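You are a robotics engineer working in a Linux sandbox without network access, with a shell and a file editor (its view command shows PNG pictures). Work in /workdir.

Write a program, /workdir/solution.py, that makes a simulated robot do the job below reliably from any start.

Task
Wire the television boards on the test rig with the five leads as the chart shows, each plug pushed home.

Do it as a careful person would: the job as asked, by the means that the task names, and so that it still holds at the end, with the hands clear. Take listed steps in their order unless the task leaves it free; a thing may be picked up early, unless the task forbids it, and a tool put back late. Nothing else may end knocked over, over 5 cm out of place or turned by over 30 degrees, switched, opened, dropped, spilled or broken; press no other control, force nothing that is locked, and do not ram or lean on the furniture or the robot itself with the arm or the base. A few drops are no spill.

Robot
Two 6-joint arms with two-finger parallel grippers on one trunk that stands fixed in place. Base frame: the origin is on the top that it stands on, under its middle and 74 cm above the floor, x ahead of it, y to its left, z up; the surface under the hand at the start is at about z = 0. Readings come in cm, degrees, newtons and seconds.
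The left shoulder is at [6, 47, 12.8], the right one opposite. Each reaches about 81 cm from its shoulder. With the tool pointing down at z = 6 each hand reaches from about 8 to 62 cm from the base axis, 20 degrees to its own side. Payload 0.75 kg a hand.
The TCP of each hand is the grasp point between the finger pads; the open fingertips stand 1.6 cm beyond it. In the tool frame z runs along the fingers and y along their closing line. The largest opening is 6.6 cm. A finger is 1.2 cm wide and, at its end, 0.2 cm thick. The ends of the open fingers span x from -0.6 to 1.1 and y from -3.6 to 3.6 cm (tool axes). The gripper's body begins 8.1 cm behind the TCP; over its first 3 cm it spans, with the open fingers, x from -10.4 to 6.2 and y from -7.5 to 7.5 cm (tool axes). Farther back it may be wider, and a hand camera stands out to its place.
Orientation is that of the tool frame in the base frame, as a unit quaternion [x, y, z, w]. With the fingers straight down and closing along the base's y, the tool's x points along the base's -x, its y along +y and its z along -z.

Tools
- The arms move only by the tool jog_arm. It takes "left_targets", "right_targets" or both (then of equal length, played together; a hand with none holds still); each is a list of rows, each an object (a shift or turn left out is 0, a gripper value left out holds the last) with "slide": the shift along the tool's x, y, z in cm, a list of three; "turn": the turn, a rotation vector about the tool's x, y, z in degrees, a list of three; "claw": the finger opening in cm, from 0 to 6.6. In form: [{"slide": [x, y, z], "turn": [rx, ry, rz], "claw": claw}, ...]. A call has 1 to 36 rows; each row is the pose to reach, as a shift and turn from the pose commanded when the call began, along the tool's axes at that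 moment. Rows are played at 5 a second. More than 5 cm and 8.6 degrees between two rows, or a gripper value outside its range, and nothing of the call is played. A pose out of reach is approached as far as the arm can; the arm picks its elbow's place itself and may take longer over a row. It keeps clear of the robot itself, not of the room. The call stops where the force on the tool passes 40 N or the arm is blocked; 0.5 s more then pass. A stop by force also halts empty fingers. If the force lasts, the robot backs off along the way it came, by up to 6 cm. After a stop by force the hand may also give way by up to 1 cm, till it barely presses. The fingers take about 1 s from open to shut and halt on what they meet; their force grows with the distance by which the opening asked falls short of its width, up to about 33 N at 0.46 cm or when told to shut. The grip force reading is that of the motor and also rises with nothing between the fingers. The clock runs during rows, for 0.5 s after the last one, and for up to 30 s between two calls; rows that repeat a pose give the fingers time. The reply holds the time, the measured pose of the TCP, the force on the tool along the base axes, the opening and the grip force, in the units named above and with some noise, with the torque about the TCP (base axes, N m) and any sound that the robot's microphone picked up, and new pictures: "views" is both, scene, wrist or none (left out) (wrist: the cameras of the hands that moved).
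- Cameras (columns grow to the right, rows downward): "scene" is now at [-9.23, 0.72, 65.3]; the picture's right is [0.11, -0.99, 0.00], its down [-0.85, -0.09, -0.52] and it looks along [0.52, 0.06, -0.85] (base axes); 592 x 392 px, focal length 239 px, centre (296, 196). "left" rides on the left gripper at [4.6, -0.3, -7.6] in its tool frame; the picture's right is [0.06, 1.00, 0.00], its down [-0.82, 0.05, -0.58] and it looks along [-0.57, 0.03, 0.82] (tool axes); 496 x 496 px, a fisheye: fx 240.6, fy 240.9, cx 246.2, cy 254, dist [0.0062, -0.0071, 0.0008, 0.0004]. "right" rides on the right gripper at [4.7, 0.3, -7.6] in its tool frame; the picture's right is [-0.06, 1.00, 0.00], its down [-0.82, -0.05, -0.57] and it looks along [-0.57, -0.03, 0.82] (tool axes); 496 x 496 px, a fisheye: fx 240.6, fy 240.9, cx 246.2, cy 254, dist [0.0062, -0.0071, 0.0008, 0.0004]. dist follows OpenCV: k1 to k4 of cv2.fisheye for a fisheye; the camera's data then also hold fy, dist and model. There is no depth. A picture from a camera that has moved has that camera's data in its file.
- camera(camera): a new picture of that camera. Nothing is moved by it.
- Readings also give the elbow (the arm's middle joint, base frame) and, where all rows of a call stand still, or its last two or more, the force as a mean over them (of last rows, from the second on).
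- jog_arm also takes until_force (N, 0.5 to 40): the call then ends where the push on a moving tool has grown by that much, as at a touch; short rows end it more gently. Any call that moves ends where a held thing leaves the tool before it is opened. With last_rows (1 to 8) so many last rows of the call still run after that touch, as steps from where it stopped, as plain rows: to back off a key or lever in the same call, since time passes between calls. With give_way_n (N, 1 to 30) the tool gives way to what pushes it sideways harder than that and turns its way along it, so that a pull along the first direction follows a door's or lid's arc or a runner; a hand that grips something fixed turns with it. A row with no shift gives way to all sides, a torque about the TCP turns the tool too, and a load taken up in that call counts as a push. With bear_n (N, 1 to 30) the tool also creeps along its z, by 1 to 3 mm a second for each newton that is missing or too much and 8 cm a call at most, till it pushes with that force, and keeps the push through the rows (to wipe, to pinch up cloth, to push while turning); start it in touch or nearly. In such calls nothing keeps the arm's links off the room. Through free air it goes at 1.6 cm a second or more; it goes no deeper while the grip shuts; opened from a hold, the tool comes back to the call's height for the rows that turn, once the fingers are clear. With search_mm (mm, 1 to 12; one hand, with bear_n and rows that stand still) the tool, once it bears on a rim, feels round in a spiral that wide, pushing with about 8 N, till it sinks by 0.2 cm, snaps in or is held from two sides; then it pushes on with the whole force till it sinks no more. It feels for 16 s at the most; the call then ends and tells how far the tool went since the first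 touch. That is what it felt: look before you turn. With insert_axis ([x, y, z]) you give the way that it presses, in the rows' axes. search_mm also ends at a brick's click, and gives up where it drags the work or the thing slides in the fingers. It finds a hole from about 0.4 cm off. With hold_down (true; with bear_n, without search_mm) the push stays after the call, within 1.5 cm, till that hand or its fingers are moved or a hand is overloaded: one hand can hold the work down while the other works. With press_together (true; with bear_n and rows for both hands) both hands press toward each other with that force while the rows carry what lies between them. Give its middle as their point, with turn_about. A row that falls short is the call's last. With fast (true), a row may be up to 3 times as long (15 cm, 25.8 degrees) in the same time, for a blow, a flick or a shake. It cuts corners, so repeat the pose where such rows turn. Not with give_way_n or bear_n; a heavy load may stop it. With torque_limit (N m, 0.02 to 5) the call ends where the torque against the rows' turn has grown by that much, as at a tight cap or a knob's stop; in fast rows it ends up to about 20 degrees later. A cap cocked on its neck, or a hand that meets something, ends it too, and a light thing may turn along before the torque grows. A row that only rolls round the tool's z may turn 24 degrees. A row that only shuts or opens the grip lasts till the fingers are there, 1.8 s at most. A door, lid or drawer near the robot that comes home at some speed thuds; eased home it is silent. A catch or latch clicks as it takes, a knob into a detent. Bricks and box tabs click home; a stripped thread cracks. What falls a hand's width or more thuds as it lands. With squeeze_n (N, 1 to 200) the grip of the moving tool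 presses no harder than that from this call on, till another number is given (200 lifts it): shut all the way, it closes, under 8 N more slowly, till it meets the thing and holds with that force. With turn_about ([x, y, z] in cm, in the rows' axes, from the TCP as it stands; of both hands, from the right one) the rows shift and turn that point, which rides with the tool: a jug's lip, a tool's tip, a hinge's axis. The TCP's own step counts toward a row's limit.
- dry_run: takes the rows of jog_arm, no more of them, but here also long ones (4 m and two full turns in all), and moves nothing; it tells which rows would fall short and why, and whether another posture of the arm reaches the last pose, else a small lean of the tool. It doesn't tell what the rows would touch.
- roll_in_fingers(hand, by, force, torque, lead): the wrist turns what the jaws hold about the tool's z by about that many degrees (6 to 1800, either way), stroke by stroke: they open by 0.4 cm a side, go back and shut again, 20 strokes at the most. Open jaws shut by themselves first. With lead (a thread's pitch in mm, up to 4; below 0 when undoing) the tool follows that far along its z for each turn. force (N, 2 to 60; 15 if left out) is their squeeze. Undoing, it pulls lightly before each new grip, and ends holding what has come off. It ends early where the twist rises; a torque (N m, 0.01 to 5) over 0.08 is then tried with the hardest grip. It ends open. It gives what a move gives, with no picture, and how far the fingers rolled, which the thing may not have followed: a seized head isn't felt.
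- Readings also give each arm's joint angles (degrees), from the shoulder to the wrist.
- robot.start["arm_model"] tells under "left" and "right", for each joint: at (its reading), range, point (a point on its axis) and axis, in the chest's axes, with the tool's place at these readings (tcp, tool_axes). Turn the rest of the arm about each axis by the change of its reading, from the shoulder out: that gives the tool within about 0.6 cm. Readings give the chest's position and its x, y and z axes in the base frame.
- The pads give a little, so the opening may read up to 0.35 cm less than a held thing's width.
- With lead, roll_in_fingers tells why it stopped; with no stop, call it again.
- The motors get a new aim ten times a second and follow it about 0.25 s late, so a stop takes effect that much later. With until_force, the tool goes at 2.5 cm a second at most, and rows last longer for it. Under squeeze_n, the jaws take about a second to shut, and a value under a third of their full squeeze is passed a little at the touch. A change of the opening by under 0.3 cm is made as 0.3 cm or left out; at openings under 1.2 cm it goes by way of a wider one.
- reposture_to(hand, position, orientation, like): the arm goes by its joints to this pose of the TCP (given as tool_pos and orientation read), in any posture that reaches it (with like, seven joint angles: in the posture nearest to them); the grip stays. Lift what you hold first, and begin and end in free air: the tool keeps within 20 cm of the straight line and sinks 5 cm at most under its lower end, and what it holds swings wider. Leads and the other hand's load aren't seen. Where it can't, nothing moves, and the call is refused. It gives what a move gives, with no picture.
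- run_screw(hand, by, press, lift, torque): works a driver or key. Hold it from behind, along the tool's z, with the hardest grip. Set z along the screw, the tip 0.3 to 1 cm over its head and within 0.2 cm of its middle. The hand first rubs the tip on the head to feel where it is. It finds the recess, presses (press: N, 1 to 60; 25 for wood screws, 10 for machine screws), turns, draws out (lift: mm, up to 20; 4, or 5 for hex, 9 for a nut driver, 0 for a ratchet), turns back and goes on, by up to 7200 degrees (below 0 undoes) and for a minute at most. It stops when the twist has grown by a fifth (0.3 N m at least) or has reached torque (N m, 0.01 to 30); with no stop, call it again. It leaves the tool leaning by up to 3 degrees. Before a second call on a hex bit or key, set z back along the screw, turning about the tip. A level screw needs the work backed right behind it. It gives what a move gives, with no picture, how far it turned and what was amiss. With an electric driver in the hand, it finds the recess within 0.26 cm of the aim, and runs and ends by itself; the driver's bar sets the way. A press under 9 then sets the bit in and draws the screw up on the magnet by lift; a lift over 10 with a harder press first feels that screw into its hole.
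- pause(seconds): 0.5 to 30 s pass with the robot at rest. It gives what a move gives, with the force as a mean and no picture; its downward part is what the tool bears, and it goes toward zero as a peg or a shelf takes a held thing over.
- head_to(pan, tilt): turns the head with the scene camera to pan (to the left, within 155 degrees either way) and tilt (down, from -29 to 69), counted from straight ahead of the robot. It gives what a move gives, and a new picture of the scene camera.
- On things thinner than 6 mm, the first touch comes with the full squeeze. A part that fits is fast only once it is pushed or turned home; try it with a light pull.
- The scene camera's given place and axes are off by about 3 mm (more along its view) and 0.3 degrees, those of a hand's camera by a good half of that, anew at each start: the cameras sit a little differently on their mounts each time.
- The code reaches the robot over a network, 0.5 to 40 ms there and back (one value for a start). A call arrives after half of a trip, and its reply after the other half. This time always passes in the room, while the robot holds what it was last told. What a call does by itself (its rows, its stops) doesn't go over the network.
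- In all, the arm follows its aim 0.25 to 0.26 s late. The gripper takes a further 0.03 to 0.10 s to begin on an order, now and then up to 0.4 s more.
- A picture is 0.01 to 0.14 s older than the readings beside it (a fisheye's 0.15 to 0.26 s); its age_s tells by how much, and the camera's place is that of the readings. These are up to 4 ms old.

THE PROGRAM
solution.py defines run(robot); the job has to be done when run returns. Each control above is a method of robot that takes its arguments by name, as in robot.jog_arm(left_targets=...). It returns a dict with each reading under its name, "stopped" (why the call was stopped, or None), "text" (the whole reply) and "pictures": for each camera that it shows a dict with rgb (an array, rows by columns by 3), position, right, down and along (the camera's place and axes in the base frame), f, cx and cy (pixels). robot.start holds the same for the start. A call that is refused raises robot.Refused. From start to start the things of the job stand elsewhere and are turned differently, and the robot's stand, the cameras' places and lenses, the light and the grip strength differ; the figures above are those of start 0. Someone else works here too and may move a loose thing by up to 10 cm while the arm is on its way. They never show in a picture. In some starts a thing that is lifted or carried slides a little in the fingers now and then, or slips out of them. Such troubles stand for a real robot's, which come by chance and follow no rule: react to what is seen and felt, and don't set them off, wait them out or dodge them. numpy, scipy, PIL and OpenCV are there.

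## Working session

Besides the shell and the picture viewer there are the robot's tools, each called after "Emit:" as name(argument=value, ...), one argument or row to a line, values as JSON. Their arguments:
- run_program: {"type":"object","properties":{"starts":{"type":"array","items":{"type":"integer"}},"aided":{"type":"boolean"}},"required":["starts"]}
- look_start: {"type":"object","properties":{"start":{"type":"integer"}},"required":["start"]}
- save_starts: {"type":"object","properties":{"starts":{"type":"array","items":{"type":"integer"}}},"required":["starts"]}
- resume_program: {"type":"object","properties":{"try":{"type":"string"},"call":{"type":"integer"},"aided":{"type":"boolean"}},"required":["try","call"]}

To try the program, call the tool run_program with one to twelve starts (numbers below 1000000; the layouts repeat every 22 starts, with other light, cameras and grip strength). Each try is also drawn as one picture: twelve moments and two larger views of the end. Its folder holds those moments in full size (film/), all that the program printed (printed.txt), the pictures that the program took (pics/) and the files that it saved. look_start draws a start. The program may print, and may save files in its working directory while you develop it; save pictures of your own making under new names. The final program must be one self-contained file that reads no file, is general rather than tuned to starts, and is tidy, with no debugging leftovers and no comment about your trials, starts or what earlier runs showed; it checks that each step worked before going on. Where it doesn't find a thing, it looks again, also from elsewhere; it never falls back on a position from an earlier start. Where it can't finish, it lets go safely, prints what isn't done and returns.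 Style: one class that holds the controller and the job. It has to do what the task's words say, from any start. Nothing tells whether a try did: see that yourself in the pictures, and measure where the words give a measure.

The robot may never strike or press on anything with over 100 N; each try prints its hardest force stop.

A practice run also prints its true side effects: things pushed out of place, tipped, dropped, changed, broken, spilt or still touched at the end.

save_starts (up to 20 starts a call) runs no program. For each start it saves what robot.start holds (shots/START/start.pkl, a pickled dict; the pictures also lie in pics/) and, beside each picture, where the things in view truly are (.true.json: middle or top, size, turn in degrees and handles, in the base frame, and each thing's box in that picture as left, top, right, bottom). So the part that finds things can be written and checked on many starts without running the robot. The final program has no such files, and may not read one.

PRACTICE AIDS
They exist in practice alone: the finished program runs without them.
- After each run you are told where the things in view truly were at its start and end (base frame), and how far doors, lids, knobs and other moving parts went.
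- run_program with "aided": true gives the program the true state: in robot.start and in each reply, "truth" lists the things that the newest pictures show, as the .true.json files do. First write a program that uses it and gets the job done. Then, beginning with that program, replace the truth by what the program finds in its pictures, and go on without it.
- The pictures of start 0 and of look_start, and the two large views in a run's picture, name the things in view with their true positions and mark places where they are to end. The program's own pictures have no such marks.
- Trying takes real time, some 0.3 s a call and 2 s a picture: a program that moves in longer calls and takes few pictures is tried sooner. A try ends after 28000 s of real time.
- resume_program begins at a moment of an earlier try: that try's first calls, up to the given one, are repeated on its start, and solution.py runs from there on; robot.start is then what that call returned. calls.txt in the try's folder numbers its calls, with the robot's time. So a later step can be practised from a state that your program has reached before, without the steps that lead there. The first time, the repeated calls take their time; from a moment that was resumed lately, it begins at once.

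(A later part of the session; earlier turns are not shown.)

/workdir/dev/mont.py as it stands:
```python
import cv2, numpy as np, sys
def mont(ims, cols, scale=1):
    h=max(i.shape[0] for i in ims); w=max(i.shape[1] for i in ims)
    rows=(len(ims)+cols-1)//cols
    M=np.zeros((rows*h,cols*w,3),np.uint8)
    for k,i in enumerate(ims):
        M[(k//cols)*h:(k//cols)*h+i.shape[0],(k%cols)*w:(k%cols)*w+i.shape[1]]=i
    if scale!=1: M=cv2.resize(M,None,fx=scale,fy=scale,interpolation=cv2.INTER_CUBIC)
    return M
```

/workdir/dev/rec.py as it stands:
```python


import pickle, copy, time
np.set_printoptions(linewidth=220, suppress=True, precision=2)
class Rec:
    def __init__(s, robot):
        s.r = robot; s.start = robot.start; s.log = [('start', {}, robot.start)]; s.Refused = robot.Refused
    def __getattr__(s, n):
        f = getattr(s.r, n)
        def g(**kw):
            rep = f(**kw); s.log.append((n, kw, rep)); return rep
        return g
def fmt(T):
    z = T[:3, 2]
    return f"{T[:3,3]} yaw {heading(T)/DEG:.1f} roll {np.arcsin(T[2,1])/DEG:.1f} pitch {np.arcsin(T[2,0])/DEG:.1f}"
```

```bash
cd /workdir && sed -n 1,330p src/30_job.py
```

```text
    def look_from(self, tool):
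        """The nearer hand's view from a pose, or from as near to it as that arm reaches; None if it doesn't get there."""
        arm = max(self.arms.values(), key=lambda arm: self.slack(arm, tool))
        toward = unit((apply(self.to_rig, arm.points[0]) - tool[:3, 3]) * (1, 1, 0))
        tool = pose(toward * max(3 - self.slack(arm, tool), 0)) @ tool
        self.make_room(arm)
        above = pose((0, 0, max(TRAVEL_Z - tool[2, 3], 0))) @ tool
        if not self.can_reach(arm, tool) or not self.go(arm, above, tool, within=1, pace=4, hold=3, claw=OPEN):
            return None
        view = self.look(arm)
        self.sight_rig(arm, view)
        return view

    def free_sockets(self, colour):
        return [socket for socket in self.chart[colour] if socket not in self.plugged]

    def note_plugs(self, view):
        """Take over the loose plugs that a view from above shows; each keeps the view."""
        centre = view.camera[:2, 3] + (1.5, 0)
        homes = [home_pose(socket) for socket in self.plugged]
        for colour in filter(self.free_sockets, self.chart):
            seen = [fit for fit in spot_plugs(view, colour, centre, 19)
                    if all(apart(pose(at_height(view, fit.pose[:3, 3], MOUTH_Z)), home) > 2 for home in homes)]
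            for fit in seen:
                fit.view, fit.pose = view, fit.flat
            earlier = [fit for fit in self.loose[colour] if all(apart(fit.pose, new.pose) > 2 for new in seen)]
            self.loose[colour] = sorted(seen + earlier, key=lambda fit: -fit.merit)[:len(self.free_sockets(colour))]

    def survey(self, colour, ys=()):
        """Look over the table around these places and a lead's last known ones, and on till its loose plugs are found."""
        ys = [*ys, *self.last_seen.get(colour, ())] or [SOCKET_Y[socket] for socket in self.chart[colour]]
        count = int(np.ptp(ys) // 26) + 1
        needed = [(-6, y) for y in np.linspace(min(ys), max(ys), 2 * count + 1)[1::2]]
        further = [(x, np.clip(np.mean(ys) + aside, -42, 46))
                   for x, aside in ((-2, 8), (-2, -8), (-12, 0), (-6, 22), (-6, -22), (-12, 18), (-12, -18))]
        self.loose = {colour: [] for colour in self.chart}
        for number, place in enumerate(needed + further):
            if number >= len(needed) and len(self.loose[colour]) == len(self.free_sockets(colour)):
                break
            view = self.look_from(hand_pose((*place, SURVEY_Z), tilt=0))
            if view:
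                self.note_plugs(view)
        self.last_seen.update({lead: [fit.pose[1, 3] for fit in fits] for lead, fits in self.loose.items() if fits})
        return sorted((fit.pose for fit in self.loose[colour]), key=lambda plug: -plug[1, 3])

    def sight_seated(self, view, socket):
        """The fit of the plug in a socket, with whether it is there at all and whether it is home."""
        fits = [fit_plug(view, self.plugged[socket], home_pose(socket) @ pose((-out, 0, 0)), (0.3, 0.06, 0.06, 2, 4, 4),
                         seated=True, span=4) for out in (0, 0.5)]
        fit = max(fits, key=lambda fit: fit.count)
        fit.good = fit.count >= 12 and fit.share > 0.6
        fit.home = fit.good and fit.pose[0, 3] > HOME_X - 0.13 and abs(heading(fit.pose)) < 5 * DEG
        return fit

    def inspect(self, sockets, view=None):
        """Strike off those of the plugged sockets whose plug is not seen to be home, not from close by either."""
        for socket in sockets:
            near = view is not None and abs(view.camera[1, 3] - SOCKET_Y[socket]) < 9
            fit = self.sight_seated(view, socket) if near else None
            for aside in (-3, 1):
                if fit is None or not fit.home:
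                    view = self.look_from(hand_pose((-2.5, SOCKET_Y[socket] + aside, 10)))
                    fit = self.sight_seated(view, socket) if view else fit
            if fit is not None and not fit.home:
                colour = self.plugged.pop(socket)
                print(f"The {colour} plug is not home in socket {socket + 1}.")
                if fit.good:
                    self.unseated[socket] = fit.pose

    # ------------------------------------------------------------ one plug

    def crowding(self, tool, opening):
        """How deep the fingers at this pose would reach into the rig or into a plug that is home."""
        back, heel, toe, front = np.array(FINGER_OUTLINE[:4])
        edges = np.r_[np.linspace(toe, front, 12), np.linspace(heel, back, 8)]
        outer = edges + np.outer(0.25 + 0.35 * (heel[2] - edges[:, 2]), (0, 1, 0))
        points = apply(tool, np.concatenate([finger_points(np.r_[edges, outer], opening, side) for side in (-1, 1)]))
        boxes = [((-0.2, RIG_ENDS[0], -1), (20, RIG_ENDS[1], 4.9))]
        boxes += [((-3.6, SOCKET_Y[socket] - 1, 3), (0, SOCKET_Y[socket] + 1, 4.6)) for socket in self.plugged]
        return max(np.minimum(points - low, high - points).min(1).max(initial=0) for low, high in boxes)

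    def plan_grip(self, colour, plug, goal):
        """The arm and the grip that suit a plug both where it is and at its goal, with the arm made ready."""
        options = []
        for arm in self.arms.values():
            for tilt in (15, 25, 5, 33):
                grip = grip_pose(tilt * DEG)
                slack = min(self.slack(arm, place @ grip) for place in (plug, goal))
                cost = 2 * max(2.5 - slack, 0) + abs(tilt - 15) / 12 - slack / 50
                if slack > 0.2:
                    options.append((cost + 6 * self.crowding(plug @ grip, BODY_WIDTH[colour] + 1.1), arm, grip))
        for _, arm, grip in sorted(options, key=lambda option: option[0]):
            self.make_room(arm)
            if self.can_reach(arm, plug @ grip @ pose((0, 0, -5.5)), plug @ grip):
                return arm, grip
        return None, None

    def find_again(self, arm, colour, plug, within):
        """A plug's pose as the hand that is over it sees it, and that view; no pose if it isn't near the given one."""
        view = self.look(arm)
        self.sight_rig(arm, view)
        fits = [] if plug[2, 3] > 3 else spot_plugs(view, colour, plug[:2, 3], within + 3)
        fits = [fit for fit in fits if apart(fit.pose, plug) < within]
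        seated = plug[0, 3] > HOME_X - 1 and plug[2, 3] > 3
        kept = fit_plug(view, colour, plug, (0.3, 0.3, 0.2, 5, 5, 5), seated, span=8)
        if kept.count >= 16 and kept.share > 0.7 and kept.share > max((fit.share + 0.05 for fit in fits), default=0):
            return kept.pose, view
        return min((fit.pose for fit in fits), key=lambda found: apart(found, plug), default=None), view

    def pick(self, arm, colour, plug, grip):
        """Take a plug by its flanks, looking again on the way down.

        Where something lies in the fingers' way, they come down before or behind the
        plug instead and plough along it.
        """
        opening = BODY_WIDTH[colour] + 1.1

        def over(height, aside=0.0, ahead=0.0):
            deeper = pose((0, 0, -np.clip(plug[2, 3] - BODY_HALF_HEIGHT, 0, 0.3)))
            return deeper @ squared(plug) @ pose((ahead, 0, 0)) @ grip @ pose((0, aside, -height))

        above = hand_pose((*over(5.5)[:2, 3], TRAVEL_Z - 2), heading(plug))
        if not self.go(arm, above, over(5.5), within=0.3, hold=3, claw=OPEN):
            return False
        plug, view = self.find_again(arm, colour, plug, 2.5)
        if plug is None:
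            return False
        hanging = {lead for socket, lead in self.plugged.items() if abs(SOCKET_Y[socket] - plug[1, 3]) < 10} - {colour}
        aside = way_past_cords(view, plug, hanging, opening)
        self.grip(arm, opening)
        way_down = [over(5, aside), over(2, aside)]
        for ahead in (0, 2.4, -2.6):
            if ahead and self.crowding(over(0, ahead=ahead), opening) > 0:
                continue
            if not self.go(arm, *way_down, over(2), within=0.3, pace=1.2, hold=3):
                return False
            way_down, (plug, _) = [], self.find_again(arm, colour, plug, 1.2)
            if plug is None or not self.go(arm, *[over(1.6, ahead=ahead)] * bool(ahead), over(1.1, ahead=ahead), pace=0.8):
                return False
            if ahead:
                self.move(arm, over(0.15, ahead=ahead), over(0.15), pace=0.4, hold=3)
            if self.set_down(arm, over(0)):
                arm.held = centred(inverse(self.tool(arm)) @ plug)
                self.grip(arm, 0.0)
                if self.holds(arm, colour):
                    return True
                arm.held = None
                self.grip(arm, opening)
        return False

    def set_down(self, arm, goal):
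        """Lower the fingers by steps to a pose at the table without bearing on it; False if they stay short of the pose."""
        for height in (0.26, 0.13, 0, 0, 0):
            self.move(arm, pose((0, 0, height)) @ goal, pace=0.4, hold=3)
            miss = np.abs(twist(inverse(goal) @ self.tool(arm))[:3])
            if self.readings.get(arm.hand + "_mean force", self.readings[arm.hand + "_force"])[2] > 7:
                self.move(arm, pose((0, 0, 0.03)) @ self.tool(arm), hold=3)
                break
            if (miss < (0.3, 0.3, 0.08)).all():
                break
        return (miss < (0.5, 0.5, 0.55)).all()

    def holds(self, arm, colour):
        return arm.held is not None and -0.35 < arm.opening - BODY_WIDTH[colour] < 0.12

    def sight_plug(self, arm, view, colour):
        """Correct how the plug sits in the fingers, which it may have slid in; the fit is good if it sits well."""
        tool = view.camera @ inverse(arm.mount)
        guess = tool @ arm.held
        fit = fit_plug(view, colour, guess, (0.15, 0.04, 0.1, 1, 2, 1.2), span=6)
        if fit.share < 0.87:
            slides = [pose((0, 0, z), (0, pitch * DEG, 0)) for z in (-0.3, 0.1) for pitch in (-14, 0, 14)]
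            fits = [fit_plug(view, colour, guess @ slide, (0.5, 0.04, 0.25, 1, 7, 1.2), span=22) for slide in slides]
            fit = max([fit, *fits], key=lambda each: each.share + 0.08 * (each is fit))
        fit.good = fit.count >= 12 and fit.share > 0.6
        if fit.good:
            arm.held = inverse(tool) @ fit.pose
            heel, toe = apply(inverse(arm.held), (FINGER_HEEL, FINGER_TOE))
            fit.good = -0.2 < toe[0] < 0.85 and heel[2] < 0.05 and -5 * DEG < np.arcsin(arm.held[2, 0]) < 40 * DEG
        return fit

    def tip(self, arm, socket):
        """Where the held plug's tip is, counted from the middle of a socket's mouth."""
        return apply(self.tool(arm) @ arm.held, (TIP_END, 0, 0)) - (FACE_X, SOCKET_Y[socket], MOUTH_Z)

    def tool_for(self, arm, socket, tip):
        """The tool's pose that has the held plug in line with a socket and its tip at this place."""
        return pose(np.add(tip, (FACE_X - TIP_END, SOCKET_Y[socket], MOUTH_Z))) @ inverse(arm.held)

    def carry(self, arm, colour, goal, height):
        """Lift the held plug to a height, take it over a goal and lower it there; False if it is lost on the way."""
        plug = self.tool(arm) @ arm.held
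        lifted, above = (pose((min(place[0, 3] - 0.8, -5.5), place[1, 3], height), (0, 0, heading(place)))
                         for place in (plug, goal))
        for places, pace in (([lifted], 1.2), ([above, goal], 1.6)):
            self.go(arm, *(place @ inverse(arm.held) for place in places), within=0.6, tries=1, pace=pace)
            if arm.halted or not self.holds(arm, colour):
                return False
        return True

    def insert(self, arm, colour, socket):
        """Line the plug up with a socket by sight and push it home; each new try aims a little differently."""
        for bias in ((0, 0), (0, -0.03), (0.08, 0), (-0.08, 0), (0, 0.08), (0, -0.1)):
            self.go(arm, self.tool_for(arm, socket, (-STAND_OFF, *bias)), within=0.2, pace=0.8, hold=3)
            if not self.holds(arm, colour):
                return False
            view = self.look(arm)
            self.sight_rig(arm, view)
            if not self.sight_plug(arm, view, colour).good:
                print(f"The {colour} plug does not sit well in the fingers.")
                return False
            self.go(arm, self.tool_for(arm, socket, (-0.5, *bias)), within=0.12, pace=0.4, hold=3)
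            self.sight_rig(arm, self.look(arm))
            depth = self.centre(arm, socket, bias)
            if depth > -0.17 and self.press(arm, socket, bias):
                return True
            print(f"The {colour} plug did not snap into socket {socket + 1}.")
            self.correct_by_touch(arm, depth)
        return False

    def centre(self, arm, socket, bias):
        """Set the tip on a socket's mouth and edge it into the middle under a light push; how deep it then seems to be."""
        self.move(arm, self.tool_for(arm, socket, (0.03, *bias)), pace=0.2, hold=3)
        push = np.zeros(3)
        for step in range(7):
            depth, *miss = self.tip(arm, socket) - (0, *bias)
            if depth > 0.2 or step > 1 and depth < -0.17 or push[0] and abs(miss[0]) < 0.09 and abs(miss[1]) < 0.07:
                break
            push = np.r_[2.0 if depth > -0.1 or step else 0.0, push[1:] - (push[0] > 0) * np.multiply(miss, (4, 8))]
            self.move(arm, self.tool_for(arm, socket, (max(depth, -0.02) + 0.05, *bias)), push=push, hold=3)
        return depth

    def correct_by_touch(self, arm, depth):
        """The tip met the socket's face at this seeming depth, so the plug is misjudged along the line of sight."""
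        sight = apply(arm.held, (TIP_END, 0, 0)) - arm.mount[:3, 3]
        arm.held = pose(-0.8 * np.clip(depth, -0.45, 0.3) * sight / (sight @ arm.held[:3, 0])) @ arm.held

    def press(self, arm, socket, bias):
        """Push ever harder, along the line from the pads to the tip, until the plug snaps home or begins to slip."""
        known, line = len(self.heard), bias
        pads = (BODY_HALF_HEIGHT + apply(inverse(arm.held), (FINGER_HEEL, FINGER_TOE))[:, 2].mean()) / 2
        for force in (5, 9, 13, 17, 21, 25, 29, 33):
            depth, *across = self.tip(arm, socket)
            if depth < 0.13 and force > 21 or depth > 0.9 or np.abs(np.subtract(across, bias)).max() > 0.35:
                break
            line = across if 0.13 < depth < 0.25 else line
            push = force * np.array([1, 0, -pads / TIP_END])
            self.move(arm, self.tool_for(arm, socket, (depth + 0.06, *line)), push=push, hold=3)
            if arm.halted or "snap" in self.heard[known:]:
                break
        self.move(arm, self.tool(arm), hold=3)
        return "snap" in self.heard[known:]

    def let_go(self, arm, colour):
        """Open the fingers a little and draw them back."""
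        self.grip(arm, BODY_WIDTH[colour] + 1.1)
        arm.held = None
        self.move(arm, self.tool(arm) @ pose((0, 0, -4)), pace=1.2, hold=3)

    def lay_down(self, arm, colour, place):
        """Put the held plug on the table at a flat pose and let go."""
        if self.holds(arm, colour):
            plug = self.tool(arm) @ arm.held
            low, high = sorted((plug[1, 3], place[1, 3]))
            over_cords = any(low - 2 < SOCKET_Y[socket] < high + 2 for socket in self.plugged)
            self.carry(arm, colour, pose((0, 0, 0.3)) @ place, CARRY_Z if over_cords else max(plug[2, 3], 2.0))
        if not self.holds(arm, colour):
            print(f"The {colour} plug has slipped out of the fingers.")
        self.last_seen[colour] = [*self.last_seen.get(colour, ()), self.tool(arm)[1, 3]]
        self.let_go(arm, colour)

    def free_place(self, colour, near, bounds=(-45, 50)):
        """The flat pose on the table nearest to a given one, its y within bounds, that is clear of the other leads."""
        others = [[fit.pose for fit in fits] for lead, fits in self.loose.items() if lead != colour]
        bases = [self.to_rig @ pose(arm.points[0]) for arm in self.arms.values()]

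        def cost(place):
            crowded = sum(6 * max(4.5 - apart(place, plug), 0) for plugs in others for plug in plugs)
            crowded += sum(15 * in_loop(place[:3, 3], plugs) for plugs in others)
            crowded += sum(4 * max(CORD_ROOM - abs(place[1, 3] - SOCKET_Y[socket]), 0) for socket in self.plugged)
            crowded += sum(10 * max(BASE_ROOM - apart(place, base), 0) for base in bases)
            return apart(place, near) + crowded

        xs, ys = np.arange(-13, -5), np.clip(np.clip(near[1, 3], *bounds) + np.arange(-8, 9), *bounds)
        return min((pose((x, y, BODY_HALF_HEIGHT), (0, 0, heading(near))) for x in xs for y in ys), key=cost)

    # ------------------------------------------------------------ one lead

    def in_the_way(self, colour, plugs):
        """A later lead with a plug on this one's loop or where a lead will hang over it, and the ys to keep it from."""
        order = list(self.chart)
        for other in order[order.index(colour) + 1:]:
            taken = [SOCKET_Y[socket] for lead in order[:order.index(other)] for socket in self.chart[lead]]
            for fit in self.loose[other] if self.tries["aside", other] < 4 else ():
                x, y, _ = fit.pose[:3, 3]
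                if in_loop((x, y), plugs):
                    if lies_over(fit.view, other, fit.pose, colour):
                        return other, taken + [plug[1, 3] for plug in plugs]
                elif x > -LOOP_LENGTH - 4 and min(taken) - CORD_ROOM + 1.5 < y < max(taken) + CORD_ROOM - 1.5:
                    return other, taken
        return None

    def lay_aside(self, colour, ys):
        """Move one plug of a lead out beyond these ys: the outer one first, if the inner one would crowd it."""
        self.tries["aside", colour] += 1
        plugs = self.survey(colour)
        if not plugs:
            return
        side = 1 if np.mean([plug[1, 3] for plug in plugs]) > (min(ys) + max(ys)) / 2 else -1
        limit = (max(ys) if side > 0 else min(ys)) + side * CORD_ROOM
        outer, inner = plugs[::side][0], plugs[::side][-1]
        moves = [(inner, limit)]
        if outer is not inner and side * (outer[1, 3] - limit) < 4:
            moves.insert(0, (outer, limit + side * 6))
        for plug, y in moves:
            place = self.free_place(colour, pose(plug[:3, 3], (0, 0, side * 15 * DEG)), sorted((y, y + side * 8)))
            if self.shift(colour, plug, place):
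                return

    def shift(self, colour, plug, place):
        """Try to move a loose plug to another place on the table; False if neither hand reaches both."""
        arm, grip = self.plan_grip(colour, plug, place)
        if arm and self.pick(arm, colour, plug, grip):
            self.lay_down(arm, colour, place)
        return arm is not None

    def pairings(self, colour, plugs):
        """A lead's loose plugs with their sockets; first the one that leaves the other plug trailing behind it."""
        free = self.free_sockets(colour)
```

```bash
cd /workdir && sed -n 331,800p src/30_job.py
```

```text
        if len(plugs) < len(free):
            return [(plug, min(free, key=lambda socket: abs(SOCKET_Y[socket] - plug[1, 3]))) for plug in plugs]
        pairs = sorted(zip(plugs, free, (1, -1)), key=lambda pair: pair[2] * (pair[0][1, 3] - SOCKET_Y[pair[1]]))
        return [pair[:2] for pair in pairs]

    def plug_in(self, colour, plug, socket):
        """Try to take a plug to its socket and push it home; False if neither hand reaches both.

        A plug that doesn't go in is laid down again, and one that does is looked at once more.
        """
        arm, grip = self.plan_grip(colour, plug, home_pose(socket))
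        if not arm or not self.pick(arm, colour, plug, grip):
            return arm is not None
        at_socket = np.linalg.norm(plug[:3, 3] - home_pose(socket)[:3, 3]) < 2
        before = pose((-3.4, 0, 0.6)) @ home_pose(socket)
        if (at_socket or self.carry(arm, colour, before, CARRY_Z)) and self.insert(arm, colour, socket):
            self.plugged[socket] = colour
            self.last_seen[colour] = [y for y in self.last_seen.get(colour, ()) if abs(y - plug[1, 3]) > 1]
            self.let_go(arm, colour)
            view = self.look(arm)
            self.sight_rig(arm, view)
            self.inspect([socket], view)
        else:
            self.lay_down(arm, colour, self.free_place(colour, pose(self.tool(arm)[:3, 3] - (5, 0, 0))))
        return True

    def advance(self, colour):
        """Do the next thing that a lead needs: make room for it, plug in one of its ends, or bring one within reach."""
        for socket in self.free_sockets(colour):
            if socket in self.unseated:
                self.tries[colour] += 1
                self.plug_in(colour, self.unseated.pop(socket), socket)
                return
        plugs = self.survey(colour, [SOCKET_Y[socket] for socket in self.free_sockets(colour)])
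        obstacle = self.in_the_way(colour, plugs)
        if obstacle:
            self.lay_aside(*obstacle)
            return
        self.tries[colour] += 1
        pairs = self.pairings(colour, plugs)
        if not any(self.plug_in(colour, plug, socket) for plug, socket in pairs):
            for plug, socket in pairs:
                nearer = np.clip(SOCKET_Y[socket], plug[1, 3] - 12, plug[1, 3] + 12)
                if self.shift(colour, plug, self.free_place(colour, pose((-9, nearer, 0)))):
                    return

    # ------------------------------------------------------------ the job

    def prepare(self):
        """Park the arms, measure the hand cameras, find the rig and read the chart; False if these can't be made out."""
        for arm in self.arms.values():
            self.park(arm)
            self.calibrate_mount(arm)
        for head in (None, (0, 48), (-10, 52), (10, 44)):
            reply = self.robot.camera(camera="scene") if head is None else self.robot.head_to(pan=head[0], tilt=head[1])
            picture = reply["pictures"]["scene"]
            view = make_view(picture, camera_pose(picture), lens_mask(picture))
            rig = find_rig(view)
            if rig is None:
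                continue
            view.camera = inverse(rig) @ view.camera
            chart = read_chart(view)
            if chart:
                self.to_rig = inverse(rig)
                self.chart = {colour: chart[colour] for colour in sorted(chart, key=lambda colour: -chart[colour][0])}
                for colour in chart:
                    seen = find_plugs(view, colour, np.arange(-24, 7, 0.2), np.arange(-45, 48, 0.2))[:2]
                    self.last_seen[colour] = [plug[1, 3] for _, plug in seen if apart(plug, seen[0][1]) < 22]
                return True
        return False

    def wire(self, most):
        """Wire the leads, inner ones before those that span them, till all are seen home or have had so many tries."""
        inspected = False
        while True:
            open_leads = [colour for colour in self.chart if self.free_sockets(colour) and self.tries[colour] < most]
            if "pop" in self.heard or not open_leads and not inspected:
                self.heard, inspected = "", True
                self.inspect(sorted(self.plugged))
            elif open_leads:
                self.advance(open_leads[0])
                inspected = False
            else:
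                return

    def run(self):
        if not self.prepare():
            print("Not done: the rig or its chart could not be made out; nothing was wired.")
            return
        for most in (7, 12):
            if len(self.plugged) < len(SOCKET_Y):
                self.wire(most)
        for arm in self.arms.values():
            self.park(arm)
        missing = [f"{colour} plug in socket {socket + 1}" for colour in self.chart for socket in self.free_sockets(colour)]
        print("Not done: " + ", ".join(missing) if missing else "All five leads are plugged home.")


def run(robot):
    Wiring(robot).run()
```

```bash
cd /workdir && sed -n 335,380p src/10_head.py && cat dev/tail.py && cat dev/mk.sh && cat dev/t_cross.py && ls runs | tail -30
```

```text
    covered = cv2.dilate(covered, cv2.getStructuringElement(cv2.MORPH_ELLIPSE, (2 * margin + 1,) * 2))
    return lens_mask(picture) & (covered == 0)


def plug_mask(picture, to_camera):
    """The pixels that a plug and the first piece of its cord may cover."""
    corners = [(x, y, z) for x in (-3, 1.1) for y in (-0.95, 0.95) for z in (-0.6, 0.6)]
    corners += [(TIP_END + 0.15, y, 0.35) for y in (-0.7, 0.7)]
    covered = np.zeros(picture["rgb"].shape[:2], np.uint8)
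    cv2.fillConvexPoly(covered, cv2.convexHull(project(picture, apply(to_camera, corners)).round().astype(np.int32)), 1)
    return covered > 0


# ---------------------------------------------------------------- fitting a model to a picture

def behind_boxes(points, eye, boxes):
    """Which points some box hides from the eye."""
    if not len(boxes):
        return np.zeros(len(points), bool)
    toward = eye - points
    toward = np.where(np.abs(toward) < 1e-9, 1e-9, toward)[:, None]
    low, high = (boxes[:, 0] + 0.02 - points[:, None]) / toward, (boxes[:, 1] - 0.02 - points[:, None]) / toward
    enter, leave = np.minimum(low, high).max(2), np.maximum(low, high).min(2)
    return ((leave > enter) & (leave > 0) & (enter < 1)).any(1)


def visible_edges(view, model, to_camera, clear):
    """The model's edge points in sight: index, pixel, normal toward the brighter side, and whether that side is known."""
    eye = inverse(to_camera)[:3, 3]
    facing = np.einsum("nij,nj->ni", model.faces, unit(eye - model.points))
    pixels = project(view.picture, apply(to_camera, model.points))
    cell = pixels.round().astype(int)
    inside = ((cell >= 4) & (cell < np.array(clear.shape[::-1]) - 4)).all(1)
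    index = np.flatnonzero(inside & (facing.max(1) > 0.08))
    index = index[clear[cell[index, 1], cell[index, 0]]]
    index = index[~behind_boxes(model.points[index], eye, model.boxes)]
    points, pixels = model.points[index], pixels[index]
    along = project(view.picture, apply(to_camera, points + 0.01 * model.along[index])) - pixels
    inward = project(view.picture, apply(to_camera, points + 0.01 * model.inward[index])) - pixels
    normals = unit(along[:, ::-1] * (1, -1))
    normals *= np.where((normals * inward).sum(1) < 0, -1, 1)[:, None]
    return index, pixels, normals, facing[index].min(1) < 0.12


def edge_offsets(channels, which, pixels, normals, signed, reach):
    """For each point, how far along its normal the nearest clear edge lies, and that edge's slope."""


class Dbg(Wiring):
    def __init__(s, robot):
        s.R = Rec(robot); s.n = 0; s.shots = []; s.depth = 0
        super().__init__(s.R)
    def p(s, *a): print(f'[{len(s.R.log)-1:3d}]' + ' ' * s.depth, *a)
    def mark(s, v, pose_, colour, col=(255, 0, 255)):
        v.items.append((plug_model(colour), pose_, col)); s.shot(v)
    def shot(s, v):
        items = [(rig_model(s.plugged), inverse(v.camera), (0, 255, 0), None)] + [(m, inverse(v.camera) @ p, c, None) for m, p, c in v.items]
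        cv2.imwrite(f'd{v.call:03d}_{v.tag}.jpg', overlay(v, items, 2))
    def look(s, arm):
        v = super().look(arm); v.call = len(s.R.log) - 1; v.items = []; v.tag = s.stack[-1]; v.hand = arm.hand
        for old in s.shots[-2:]:
            if 'view' in old: old['camera'] = old.pop('view').camera
        s.shots.append(dict(call=v.call, hand=arm.hand, view=v, mount=arm.mount, opening=arm.opening, held=arm.held, plugged=dict(s.plugged), camera0=v.camera, doubt=arm.doubt, tag=v.tag))
        return v
    def sight_rig(s, arm, v):
        t0 = s.tool(arm); f = super().sight_rig(arm, v); d = twist(s.tool(arm) @ inverse(t0))
        s.p('rig', arm.hand, 'ok' if f.good else 'BAD', f.count, round(f.share, 2), s.tool(arm)[:3, 3] - t0[:3, 3], d[3:] / DEG, 'at', s.tool(arm)[:3, 3]); s.shot(v)
        return f
    def sight_plug(s, arm, v, colour, *a, **k):
        h0 = arm.held; f = super().sight_plug(arm, v, colour, *a, **k); d = twist(inverse(h0) @ arm.held)
        s.p('held', 'BAD' if not f.good else 'SLID' if np.abs(d[:3]).max() > 0.3 or np.abs(d[3:]).max() > 6 * DEG else 'ok', f.count, round(f.share, 2), 'd', d[:3], d[3:] / DEG, 'toe', apply(inverse(arm.held), FINGER_TOE), 'tilt', round(np.arcsin(arm.held[2, 0]) / DEG), 'w', arm.opening); s.mark(v, f.pose, colour)
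        return f
    def sight_seated(s, v, socket):
        f = super().sight_seated(v, socket)
        s.p('seated', socket, 'home' if f.home else 'NOT HOME', f.count, round(f.share, 2), fmt(inverse(home_pose(socket)) @ f.pose)); s.mark(v, f.pose, s.plugged[socket])
        return f
    def find_again(s, arm, colour, plug, within):
        r, v = super().find_again(arm, colour, plug, within)
        if r is None: s.p('again NOTHING')
        else: s.p('again', 'ok' if r[2, 2] > np.cos(7 * DEG) else 'TILTED', fmt(r)); s.mark(v, r, colour, (0, 255, 255))
        return r, v
    def move(s, arm, *g, **k):
        r = super().move(arm, *g, **k); F = s.readings.get(arm.hand + '_mean force', s.readings[arm.hand + '_force']); ins = s.socket is not None and arm.held is not None
        if 'push' in k or not r or np.linalg.norm(F) > 12 or s.readings.get('heard') or ins:
            s.p('move', np.array(k['push']) if 'push' in k else '', 'F', F, 'tip' if ins else 'miss', s.tip(arm, s.socket) if ins else s.tool(arm)[:3, 3] - g[-1][:3, 3], s.readings['stopped'] or '', s.readings.get('heard') or '')
        return r
    def go(s, arm, *g, **k):
        r = super().go(arm, *g, **k)
        if not r: s.p('GO FAILED', s.tool(arm)[:3, 3] - g[-1][:3, 3], s.readings['stopped'])
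        return r
    def grip(s, arm, o):
        r = super().grip(arm, o); s.p('grip' if o else 'shut', round(o, 1), arm.opening, s.readings[arm.hand + '_grasp_force'], 'F', s.readings[arm.hand + '_force'], s.readings['stopped'] or '', s.readings.get('heard') or '', 'at', s.tool(arm)[:3, 3]); return r
    def can_reach(s, arm, *t):
        r = super().can_reach(arm, *t)
        if not r: s.p('UNREACHABLE', arm.hand, t[-1][:3, 3], s.R.log[-1][2]['text'][:300] if s.R.log[-1][0] == 'dry_run' else '')
        return r
    def plan_grip(s, colour, plug, goal):
        r = super().plan_grip(colour, plug, goal)
        if r[0]: s.p('plan', r[0].hand, 'tilt', round(np.arcsin(r[1][0, 2]) / DEG), 'slack', round(s.slack(r[0], plug @ r[1]), 1), round(s.slack(r[0], goal @ r[1]), 1), 'crowd', round(s.crowding(plug @ r[1], BODY_WIDTH[colour] + 1.1), 2))
        else: s.p('NO PLAN')
        return r
    socket = None
    stack = ['top']
def _trace(name):
    f = getattr(Wiring, name)
    def g(s, *a, **k):
        def sh(x): return x.hand if hasattr(x, 'hand') else fmt(x) if getattr(x, 'shape', 0) == (4, 4) else [sh(y) for y in x] if isinstance(x, (list, tuple)) else round(float(x), 1) if isinstance(x, float) else x
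        s.p('>', name, *[sh(x) for x in (a[:3] if name == 'pick' else a)]); s.depth += 1; s.stack.append(name)
        if name in ('advance', 'pick', 'carry'): s.states[len(s.R.log) - 1] = (name, copy.deepcopy({k: v for k, v in s.__dict__.items() if k not in ('R', 'robot', 'shots', 'states', 'readings', 'loose')}))
        if name == 'insert': s.socket = a[2]
        r = f(s, *a, **k); s.depth -= 1; s.stack.pop()
        if name == 'insert': s.socket = None
        if r is not None: s.p('<', name, 'FAILED' if r is False else sh(r))
        return r
    setattr(Dbg, name, g)
Dbg.states = {}
for _n in ('prepare', 'advance', 'survey', 'pick', 'carry', 'insert', 'lay_down', 'press', 'inspect', 'lay_aside', 'plug_in', 'set_down', 'shift'):
    if hasattr(Wiring, _n): _trace(_n)
_spot = spot_plugs
def spot_plugs(view, colour, centre, radius):
    r = _spot(view, colour, centre, radius)
    for f in r: W.p('spot', colour, round(f.score, 2), f.count, round(f.share, 2), fmt(f.pose)); W.mark(view, f.pose, colour)
    W.shots[-1].update(colour=colour, centre=centre, radius=radius)
    return r
_over = lies_over
def lies_over(view, colour, plug, other):
    r = _over(view, colour, plug, other); W.p('OVER' if r else 'NOT OVER', colour, other); return r
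_way = way_past_cords
def way_past_cords(*a):
    r = _way(*a)
    if abs(r) > 0.01: W.p('SIDESTEP', round(r, 1))
    return r
def dump(w):
    for sh in w.shots:
        if 'view' in sh: sh['camera'] = sh.pop('view').camera
    pickle.dump((w.R.log, w.shots, w.to_rig, w.states), open('log.pkl', 'wb'))
def run(robot):
    global W
    W = w = Dbg(robot)
    try: w.run()
    finally:
        dump(w); print('\n' * 2000)
cd /workdir
cat src/10_head.py src/20_class.py src/30_job.py > final.py
cat final.py dev/dbg.py dev/rec.py dev/tail.py $@ > solution.py && python -c "import solution"
import sys,pickle,glob,re; sys.path.insert(0,'.'); sys.path.insert(0,'dev')
import importlib.util,types
exec(open('final.py').read())
import os
os.system('cat final.py dev/dbg.py dev/rec.py dev/tail.py > /tmp/solution.py'); sys.path.insert(0,'/tmp'); import solution
from mont import mont
np.set_printoptions(precision=1,suppress=True,linewidth=200)
ORDER=['blue','yellow','green','black','red']
def over2(view, colour, plug, other, L):
    xs, ys, maps, runs = np.arange(-L, -1.2, 0.06), np.arange(-5, 5, 0.06), [], []
    for cord in (colour, other):
        match = cv2.GaussianBlur(lead_map(view, cord, squared(plug) @ pose((0, 0, -0.1)), xs, ys)[0], (0, 0), 1)
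        around = np.zeros_like(match)
        for angle in np.arange(0, 180, 10) * DEG:
            shifts = np.outer((-22, -12, 12, 22), (np.cos(angle), np.sin(angle))).round().astype(int)
            around = np.maximum(around, np.min([np.roll(match, shift, (0, 1)) for shift in shifts], axis=0))
        maps.append(match); runs.append(cv2.GaussianBlur(around, (0, 0), 1.5))
    crossing = runs[0] * runs[1]
    weight = np.maximum(crossing - 0.7 * crossing.max(), 0)
    i,j=np.unravel_index(crossing.argmax(),crossing.shape)
    return crossing.max(), (weight * (maps[0] - maps[1])).sum()/max(weight.sum(),1e-6), xs[i], ys[j]
ims=[]
for d in sorted(glob.glob('runs/01[3-8]_*')):
    if d.endswith('013_start3'): continue
    try: log,shots,_,_=pickle.load(open(d+'/log.pkl','rb'))
    except Exception: continue
    lines=[l for l in open(d+'/printed.txt') if l.strip()]
    adv=None; seen=set()
    for l in lines:
        if '> advance' in l: adv=l.split()[-1]
        m=re.match(r'\[ *(\d+)\] +spot (\w+) \S+ \d+ \S+ \[([^]]*)\] yaw (\S+)',l)
        if m: seen.add((int(m[1]),adv,m[2],tuple(map(float,m[3].split())),float(m[4])))
    for c in sorted({s[0] for s in seen}):
        sh=[s for s in shots if s['call']==c][0]
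        if sh['tag']!='survey': continue
        here=[s for s in seen if s[0]==c]; adv=here[0][1]
        ours=[pose((*s[3][:2],0.5),(0,0,s[4]*DEG)) for s in here if s[2]==adv and s[3][2]<2.5]
        v=None
        for s in here:
            if ORDER.index(s[2])<=ORDER.index(adv) or not ours: continue
            p=pose((*s[3][:2],0.5),(0,0,s[4]*DEG)); dist=min(apart(p,o) for o in ours)
            if dist>10: continue
            P=log[c][2]['pictures'][sh['hand']]
            v=v or make_view(P,sh['camera'],hand_mask(P,sh['mount'],sh['opening']))
            r=over2(v,s[2],p,adv,10)
            if r[0]>0.1 or dist<4: print(d[5:],c,adv,s[2],'dist',round(dist,1),p[:2,3],'loop',in_loop(p[:3,3],ours),'cross',np.array(r).round(2).tolist())
    del log
016_start17
016_start18
016_start19
016_start7
016_start8
016_start9
017_start10
017_start16
017_start19
017_start3
018_start110
018_start111
018_start114
018_start121
018_start124
018_start128
019_start1002
019_start20
019_start2005
019_start21
019_start3008
019_start4011
020_start12630
020_start15646
020_start18661
020_start21676
020_start24692
020_start27707
020_start6600
020_start9615
```

```bash
cd /workdir && ls dev shots | head -150; cat dev/lg.sh dev/sum.sh; cat dev/show.py
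```

```text
dev:
ba.py
ba2.py
ba3.py
base_explore.py
bl.py
cam.py
dbg.py
edge.py
ends.py
final_015.py
final_019.py
final_020.py
fing.py
fr.py
held.pkl
high.pkl
ins.py
kin.py
lab.py
lay.py
lg.sh
mk.sh
mont.py
pics.py
pl0.py
play.pkl
play.py
play1.py
play2.py
play3.py
play4.py
poses0.pkl
poses1.pkl
poses2.pkl
probe_near.py
rec.py
resume.py
seq.py
show.py
snap.py
src_013
st.py
sum.sh
t_block.py
t_chart.py
t_chart0.py
t_chart1.py
t_col.py
t_cross.py
t_down.py
t_held.py
t_held2.py
t_held3.py
t_held4.py
t_high.py
t_mem.py
t_miss.py
t_scene.py
t_seat.py
t_wrist.py
tail.py
top.py
truth.py
v
v1
x1.py
x2.py
x3.py
x4.py

shots:
0
1
10
11
12
13
14
15
16
17
18
19
2
3
4
5
6
7
8
9
# compact log: dev/lg.sh DIR [from] [to]
grep -v '^$' runs/$1/printed.txt | awk -v a=${2:-0} -v b=${3:-99999} '{n=substr($0,2,4)+0; if(n>=a&&n<=b)print}' | grep -v '> set_down\|< set_down True\|rig .* ok\|< pick True\|< carry True\|< press True\|< insert True\|> survey\|> press\|held ok\|again ok\|\] *spot \|> carry\|> pick\|> insert\|> inspect\|\] *grip .*\]  *at' | grep -v 'move .*tip \[[^]]*\] *$' | sed 's/ roll -\?0.0 pitch -\?0.0//g; s/  */ /g' | cut -c1-190
# only what is out of the ordinary: dev/sum.sh DIR...
for d in "$@"; do echo "== $d"; sh dev/lg.sh $d | grep -v 'seated . home\|\] shut\|> advance\|snap$\|< survey\|prepare\|plan [a-z]* tilt 15 .*crowd 0.0$' | sed "s/ yaw / /g; s/ 0.5 \]/]/" | awk '{printf "%s%s", (/> plug_in|> lay_aside/ ? "\n" : "  ;"), $0} END {print ""}' | cut -c1-900; done
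import sys,glob; sys.path.insert(0,'dev')
from mont import *
d=sys.argv[1]; cols=int(sys.argv[2]); crop=[int(x) for x in sys.argv[3].split(',')]; sc=float(sys.argv[4])
ims=[]
for k in sys.argv[5:]:
    for f in sorted(glob.glob(f'{d}/d{k}_*.jpg'),key=lambda f:'rig' in f)[:1]:
        im=cv2.imread(f)[crop[1]:crop[3],crop[0]:crop[2]].copy(); im=cv2.resize(im,None,fx=sc,fy=sc,interpolation=cv2.INTER_AREA if sc<1 else cv2.INTER_CUBIC)
        cv2.putText(im,f.split('/')[-1][:-4],(4,16),0,0.55,(0,255,255),1,cv2.LINE_AA); ims.append(im)
cv2.imwrite('dev/v/a.png',mont(ims,cols))
```

```bash
cd /workdir && ls runs/020_start6600 | head; ls runs/020_start6600/pics | head -60; grep -v '^$' runs/020_start6600/printed.txt | head -30; python dev/t_cross.py 2>&1 | tail -50
```

```text
calls.txt
film
film.png
pics
printed.txt
solution.py
000_left.json
000_left.png
000_right.json
000_right.png
000_scene.json
000_scene.png
003_left.json
003_left.png
007_right.json
007_right.png
008_scene.json
008_scene.png
011_right.json
011_right.png
015_right.json
015_right.png
018_right.json
018_right.png
022_right.json
022_right.png
041_right.json
041_right.png
044_right.json
044_right.png
048_right.json
048_right.png
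059_right.json
059_right.png
063_right.json
063_right.png
075_right.json
075_right.png
081_right.json
081_right.png
085_right.json
085_right.png
088_right.json
088_right.png
094_right.json
094_right.png
107_right.json
107_right.png
110_right.json
110_right.png
114_right.json
114_right.png
121_right.json
121_right.png
133_right.json
133_right.png
135_right.json
135_right.png
148_right.json
148_right.png
153_right.json
153_right.png
156_right.json
156_right.png
160_right.json
160_right.png
The yellow plug is not home in socket 9.
The green plug is not home in socket 10.
The yellow plug does not sit well in the fingers.
Not done: yellow plug in socket 6, yellow plug in socket 9
016_start17 297 black red dist 8.2 [-16.9  20.8] loop True cross [0.15, 1.0, -2.62, -0.02]
016_start17 369 black red dist 9.4 [-12.9  16. ] loop False cross [0.36, 1.0, -1.24, -0.2]
016_start17 372 black red dist 9.5 [-12.9  15.9] loop False cross [0.66, 1.0, -1.24, -0.08]
016_start17 393 black red dist 5.5 [-12.9  20.5] loop False cross [0.12, 0.55, -3.34, 0.28]
016_start18 267 black red dist 8.8 [-7.9 34. ] loop False cross [0.11, 0.49, -3.22, -0.26]
016_start7 54 blue green dist 5.7 [-6.1  2.8] loop False cross [0.34, 0.95, -5.92, -0.08]
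016_start9 10 blue yellow dist 6.6 [ -7.4 -22.8] loop False cross [0.97, -0.89, -7.48, 0.04]
016_start9 13 blue yellow dist 6.5 [ -7.4 -22.8] loop False cross [0.96, -0.91, -7.42, -0.02]
016_start9 33 blue yellow dist 6.6 [ -7.4 -22.8] loop False cross [0.97, -0.91, -7.48, 0.1]
016_start9 289 black red dist 3.7 [-3.7 29.4] loop False cross [0.45, 1.0, -1.54, -0.2]
016_start9 289 black red dist 9.3 [-8.7 33.5] loop False cross [0.11, 0.79, -2.56, 0.16]
017_start10 10 blue yellow dist 5.9 [-10.4 -21.5] loop False cross [0.26, -1.0, -8.68, 0.64]
017_start10 13 blue yellow dist 5.8 [-10.4 -21.5] loop False cross [0.45, -1.0, -8.68, 0.16]
017_start10 33 blue yellow dist 5.9 [-10.4 -21.5] loop False cross [0.26, -1.0, -8.68, 0.64]
017_start10 68 blue yellow dist 5.6 [ -8.2 -21.9] loop False cross [0.6, -1.0, -8.5, -0.26]
017_start10 278 black red dist 5.3 [-6.5 36. ] loop False cross [0.49, 1.0, -8.56, -0.68]
017_start16 10 blue yellow dist 8.2 [-11.8 -13. ] loop True cross [0.68, 1.0, -4.36, 0.1]
017_start16 13 blue yellow dist 8.2 [-11.9 -13.2] loop True cross [0.73, 1.0, -4.3, 0.28]
017_start16 33 blue yellow dist 8.2 [-11.8 -13. ] loop True cross [0.64, 0.99, -4.78, 0.1]
017_start16 36 blue yellow dist 8.2 [-11.8 -13. ] loop True cross [0.68, 0.98, -4.78, 0.04]
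017_start3 10 blue yellow dist 7.2 [-11.7 -21.5] loop False cross [0.42, 1.0, -8.68, 0.28]
017_start3 13 blue yellow dist 7.3 [-11.6 -21.6] loop False cross [0.4, 1.0, -8.92, -0.08]
017_start3 34 blue yellow dist 7.2 [-11.6 -21.5] loop False cross [0.64, 1.0, -8.86, -0.08]
017_start3 268 black red dist 9.8 [-14.5  23.1] loop True cross [0.53, 1.0, -2.62, -0.14]
017_start3 271 black red dist 9.1 [-13.9  29.6] loop False cross [0.12, 0.6, -5.2, 0.34]
017_start3 271 black red dist 9.8 [-14.5  23.1] loop True cross [0.76, 1.0, -2.68, -0.2]
017_start3 293 black red dist 9.6 [-14.1  22.6] loop True cross [0.77, 1.0, -2.2, -0.14]
017_start3 329 black red dist 9.9 [-10.8  17.5] loop False cross [0.14, 0.79, -1.24, -0.32]
018_start110 10 blue yellow dist 7.2 [ -5.6 -25.6] loop False cross [0.89, 1.0, -6.7, 0.04]
018_start110 13 blue yellow dist 7.2 [ -5.7 -25.6] loop False cross [0.77, 1.0, -6.76, 0.4]
018_start110 33 blue yellow dist 7.3 [ -5.6 -25.7] loop False cross [0.9, 1.0, -6.7, -0.02]
018_start110 69 blue yellow dist 2.9 [ -5.3 -20.6] loop False cross [0.09, 0.15, -5.68, -0.08]
018_start110 93 blue yellow dist 2.1 [ -8.8 -17. ] loop False cross [0.04, 1.0, -4.0, -0.14]
018_start110 96 blue yellow dist 2.2 [ -8.8 -17.1] loop False cross [0.08, 0.17, -9.82, 0.22]
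018_start110 131 blue yellow dist 2.0 [ -7.7 -18.4] loop False cross [0.13, 1.0, -3.22, -0.14]
018_start110 161 blue yellow dist 2.0 [ -9.  -15.8] loop False cross [0.05, 0.48, -7.18, -0.38]
018_start110 164 blue yellow dist 2.2 [ -9.1 -15.9] loop False cross [0.09, 0.66, -3.58, 0.22]
018_start110 195 blue yellow dist 4.1 [ -9.7 -18.1] loop False cross [0.57, -0.97, -7.66, -0.44]
018_start110 381 black red dist 6.2 [-4.7 31.3] loop False cross [0.91, 0.26, -5.38, -0.02]
018_start121 10 blue green dist 3.6 [ -7.2 -12.9] loop True cross [0.0, 0.0, -10.0, -5.0]
018_start121 13 blue green dist 3.8 [ -7.2 -13.1] loop True cross [0.0, 0.0, -10.0, -5.0]
018_start121 38 blue green dist 3.6 [ -7.2 -12.9] loop True cross [0.0, 0.0, -10.0, -5.0]
018_start121 41 blue green dist 3.6 [ -7.3 -12.9] loop True cross [0.0, 0.0, -10.0, -5.0]
018_start121 44 blue green dist 3.7 [ -7.2 -13. ] loop True cross [0.0, 0.0, -10.0, -5.0]
018_start124 10 blue yellow dist 5.7 [-10.1 -12.3] loop True cross [0.74, 0.18, -7.96, -0.02]
018_start124 13 blue yellow dist 5.7 [-10.2 -12.3] loop True cross [0.82, -0.15, -8.02, 0.04]
018_start124 32 blue yellow dist 8.4 [-10.2 -19.1] loop False cross [0.83, 0.11, -7.84, 0.28]
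018_start124 35 blue yellow dist 8.4 [-10.1 -19.1] loop False cross [0.86, 0.16, -7.9, 0.1]
018_start124 55 blue yellow dist 8.4 [-10.2 -19.1] loop False cross [0.86, -0.01, -7.84, 0.34]
018_start124 90 blue yellow dist 7.7 [ -7.7 -17.2] loop False cross [0.84, 0.51, -2.62, -0.08]
```

```bash
cd /workdir && sh dev/lg.sh 018_start110 0 330
```

```text
[ 0] > prepare
[ 7] < prepare True
[ 7] > advance blue
[ 10] < survey ['[ -7.56 -12.82 0.5 ] yaw 34.2', '[ -4.69 -18.46 0.5 ] yaw 33.7']
[ 10] > lay_aside green [-7.8, -14.2, -2.6, -20.4]
[ 13] < survey ['[-6.34 11.12 0.5 ] yaw -18.6', '[-11.89 -6.05 0.5 ] yaw -17.8']
[ 13] > shift green [-11.89 -6.05 0.5 ] yaw -17.8 [-12. 2.39 0.5 ] yaw 15.0
[ 14] plan right tilt 15 slack 16.5 11.2 crowd 0.0
[ 24] shut 0.0 1.27 33.6 F [-0.6, -1.7, 2.3] at [-11.98 -6.08 2.03]
[ 24] > lay_down right green [-12. 2.39 0.5 ] yaw 15.0
[ 28] < shift True
[ 28] > advance blue
[ 33] < survey ['[ -7.59 -12.84 0.5 ] yaw 33.7', '[ -4.72 -18.49 0.5 ] yaw 33.6']
[ 33] > plug_in blue [ -7.59 -12.84 0.5 ] yaw 33.7 6
[ 34] plan right tilt 15 slack 25.8 15.6 crowd 0.0
[ 45] shut 0.0 1.58 33.2 F [-0.2, 0.2, 4.8] at [ -7.76 -12.73 2.02]
[ 60] move [21. 0. -1.59] F [-20.5, 1.12, 0.91] tip [0.73 0.05 0.05] snap
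[ 64] seated 6 home 38 1.0 [ 0.03 -0.03 -0.01] yaw 0.0 roll 0.5 pitch -0.5
[ 64] < plug_in True
[ 64] > advance blue
[ 69] < survey ['[ -2.89 -19.02 0.5 ] yaw -14.9']
[ 69] > plug_in blue [ -2.89 -19.02 0.5 ] yaw -14.9 7
[ 70] plan right tilt 15 slack 25.5 20.9 crowd 0.0
[ 80] shut 0.0 1.58 32.9 F [0.8, -0.2, -0.4] at [ -2.97 -19.2 2.46]
[ 84] held BAD 28 0.97 d [ 0.16 -0. 0. ] [-0. -1.39 -0.66] toe [ 0.38 -0. 0.46] tilt 15 w 1.58
[ 84] < insert FAILED
[ 84] > lay_down right blue [ -8. -14.22 0.5 ] yaw -0.0
[ 88] < plug_in True
[ 88] > advance blue
[ 93] < survey ['[ -6.72 -16.54 0.5 ] yaw -27.9']
[ 93] > lay_aside yellow [-7.8, -14.2]
[ 96] < survey ['[ -8.77 -16.92 0.5 ] yaw -46.7', '[-13.7 -26.37 0.5 ] yaw -39.0']
[ 96] > shift yellow [ -8.77 -16.92 0.5 ] yaw -46.7 [-11. -19.15 0.5 ] yaw -15.0
[ 97] plan right tilt 15 slack 23.3 28.9 crowd 0.0
[ 99] SIDESTEP -1.2
[105] move F [-1.83, 0.11, 12.92] miss [0.03 0.21 0.36] 
[106] < set_down False
[112] move F [1.66, -10.49, 15.7] miss [ 1.42 -0.44 0.74] 
[113] move F [4.36, -3.45, 14.92] miss [ 1.34 -0.36 0.63] 
[114] < set_down False
[125] shut 0.0 0.29 33.3 F [-0.4, 1.2, 3.2] at [ -8.37 -16.24 1.93]
[126] < pick FAILED
[126] < shift True
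[126] > advance blue
[131] < survey ['[ -5.87 -17.6 0.5 ] yaw -25.1']
[131] > plug_in blue [ -5.87 -17.6 0.5 ] yaw -25.1 7
[132] plan right tilt 15 slack 24.8 20.9 crowd 0.0
[140] move F [-5.19, -2.75, 21.41] miss [-0.25 0.37 0.66] 
[141] < set_down False
[148] shut 0.0 1.58 32.8 F [-0.5, -0.4, -1.2] at [ -5.9 -17.46 2.03]
[152] held BAD 31 1.0 d [-0.47 -0. -0.05] [-0.01 -1.15 -0.03] toe [ 0.87 -0.01 0.01] tilt 15 w 1.58
[152] < insert FAILED
[152] > lay_down right blue [ -9. -13.25 0.5 ] yaw -0.0
[156] < plug_in True
[156] > advance blue
[161] < survey ['[ -7.18 -14.93 0.5 ] yaw -16.4']
[161] > lay_aside yellow [-7.8, -14.2]
[164] < survey ['[ -9.03 -15.71 0.5 ] yaw -47.0', '[-14.17 -24.86 0.5 ] yaw -39.4']
[164] > shift yellow [ -9.03 -15.71 0.5 ] yaw -47.0 [ -9. -19.15 0.5 ] yaw -15.0
[165] plan right tilt 15 slack 22.3 28.2 crowd 0.0
[167] SIDESTEP -1.2
[174] move F [-2.9, -1.02, 13.62] miss [-0.02 0.08 0.44] 
[175] < set_down False
[186] shut 0.0 1.27 33.1 F [-0.9, 0.9, 4.7] at [ -8.93 -15.88 1.98]
[186] > lay_down right yellow [ -9. -19.15 0.5 ] yaw -15.0
[190] < shift True
[190] > advance blue
[195] < survey ['[ -6.42 -20.45 0.5 ] yaw -29.0']
[195] > plug_in blue [ -6.42 -20.45 0.5 ] yaw -29.0 7
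[196] plan right tilt 15 slack 27.1 20.9 crowd 0.0
[207] shut 0.0 1.58 32.6 F [-0.3, -0.5, 0.0] at [ -6.58 -20.34 1.99]
[221] move [21. 0. -1.5] F [-16.29, 1.9, -4.11] tip [ 0.72 -0. 0.03] snap
[225] seated 7 home 38 1.0 [ 0.02 -0.04 0. ] yaw 0.3 roll 0.0 pitch -0.7
[225] < plug_in True
[225] > advance yellow
[230] < survey ['[ -7.87 -12.69 0.5 ] yaw -14.1', '[-14.68 -24.42 0.5 ] yaw -24.2']
[230] > plug_in yellow [ -7.87 -12.69 0.5 ] yaw -14.1 5
[231] plan right tilt 15 slack 22.0 10.9 crowd 0.0
[233] SIDESTEP 1.2
[242] shut 0.0 1.27 33.5 F [-1.8, -3.1, 5.5] at [ -8.09 -12.88 1.89]
[256] move [21. 0. -1.07] F [-19.73, -2.21, -1.85] tip [0.65 0.02 0.08] snap
[260] seated 5 home 34 1.0 [ 0.01 -0.03 0.01] yaw 0.1 roll -0.2 pitch -0.4
[260] < plug_in True
[260] > advance yellow
[265] < survey ['[-13.86 -24.44 0.5 ] yaw -61.3']
[265] > plug_in yellow [-13.86 -24.44 0.5 ] yaw -61.3 8
[266] plan right tilt 15 slack 30.8 25.9 crowd 0.0
[271] rig right BAD 10 1.0 [0. 0. 0.] [0. 0. 0.] at [-14.09 -23.62 4.02]
[278] shut 0.0 1.27 33.5 F [-1.0, -1.5, 0.3] at [-13.81 -24.33 2.03]
[294] move [21. 0. -1.56] F [-19.47, 0.35, -1.92] tip [ 0.71 -0. 0.01] snap
[298] seated 8 home 34 1.0 [-0. -0.03 0.01] yaw 0.1 roll -0.1 pitch -0.5
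[298] < plug_in True
[298] > advance green
[306] < survey ['[-6.33 11.11 0.5 ] yaw -18.5', '[-12.08 2.33 0.5 ] yaw 14.8']
[306] > plug_in green [-12.08 2.33 0.5 ] yaw 14.8 9
[307] plan right tilt 15 slack 11.3 30.1 crowd 0.0
[319] shut 0.0 1.27 33.4 F [-0.9, -4.1, 2.0] at [-12.21 2.25 2. ]
All five leads are plugged home.
```

```bash
cd /workdir && python dev/show.py runs/018_start110 3 120,140,880,900 0.6 010 033 069 093 131 195
```

```text
(no output)
```

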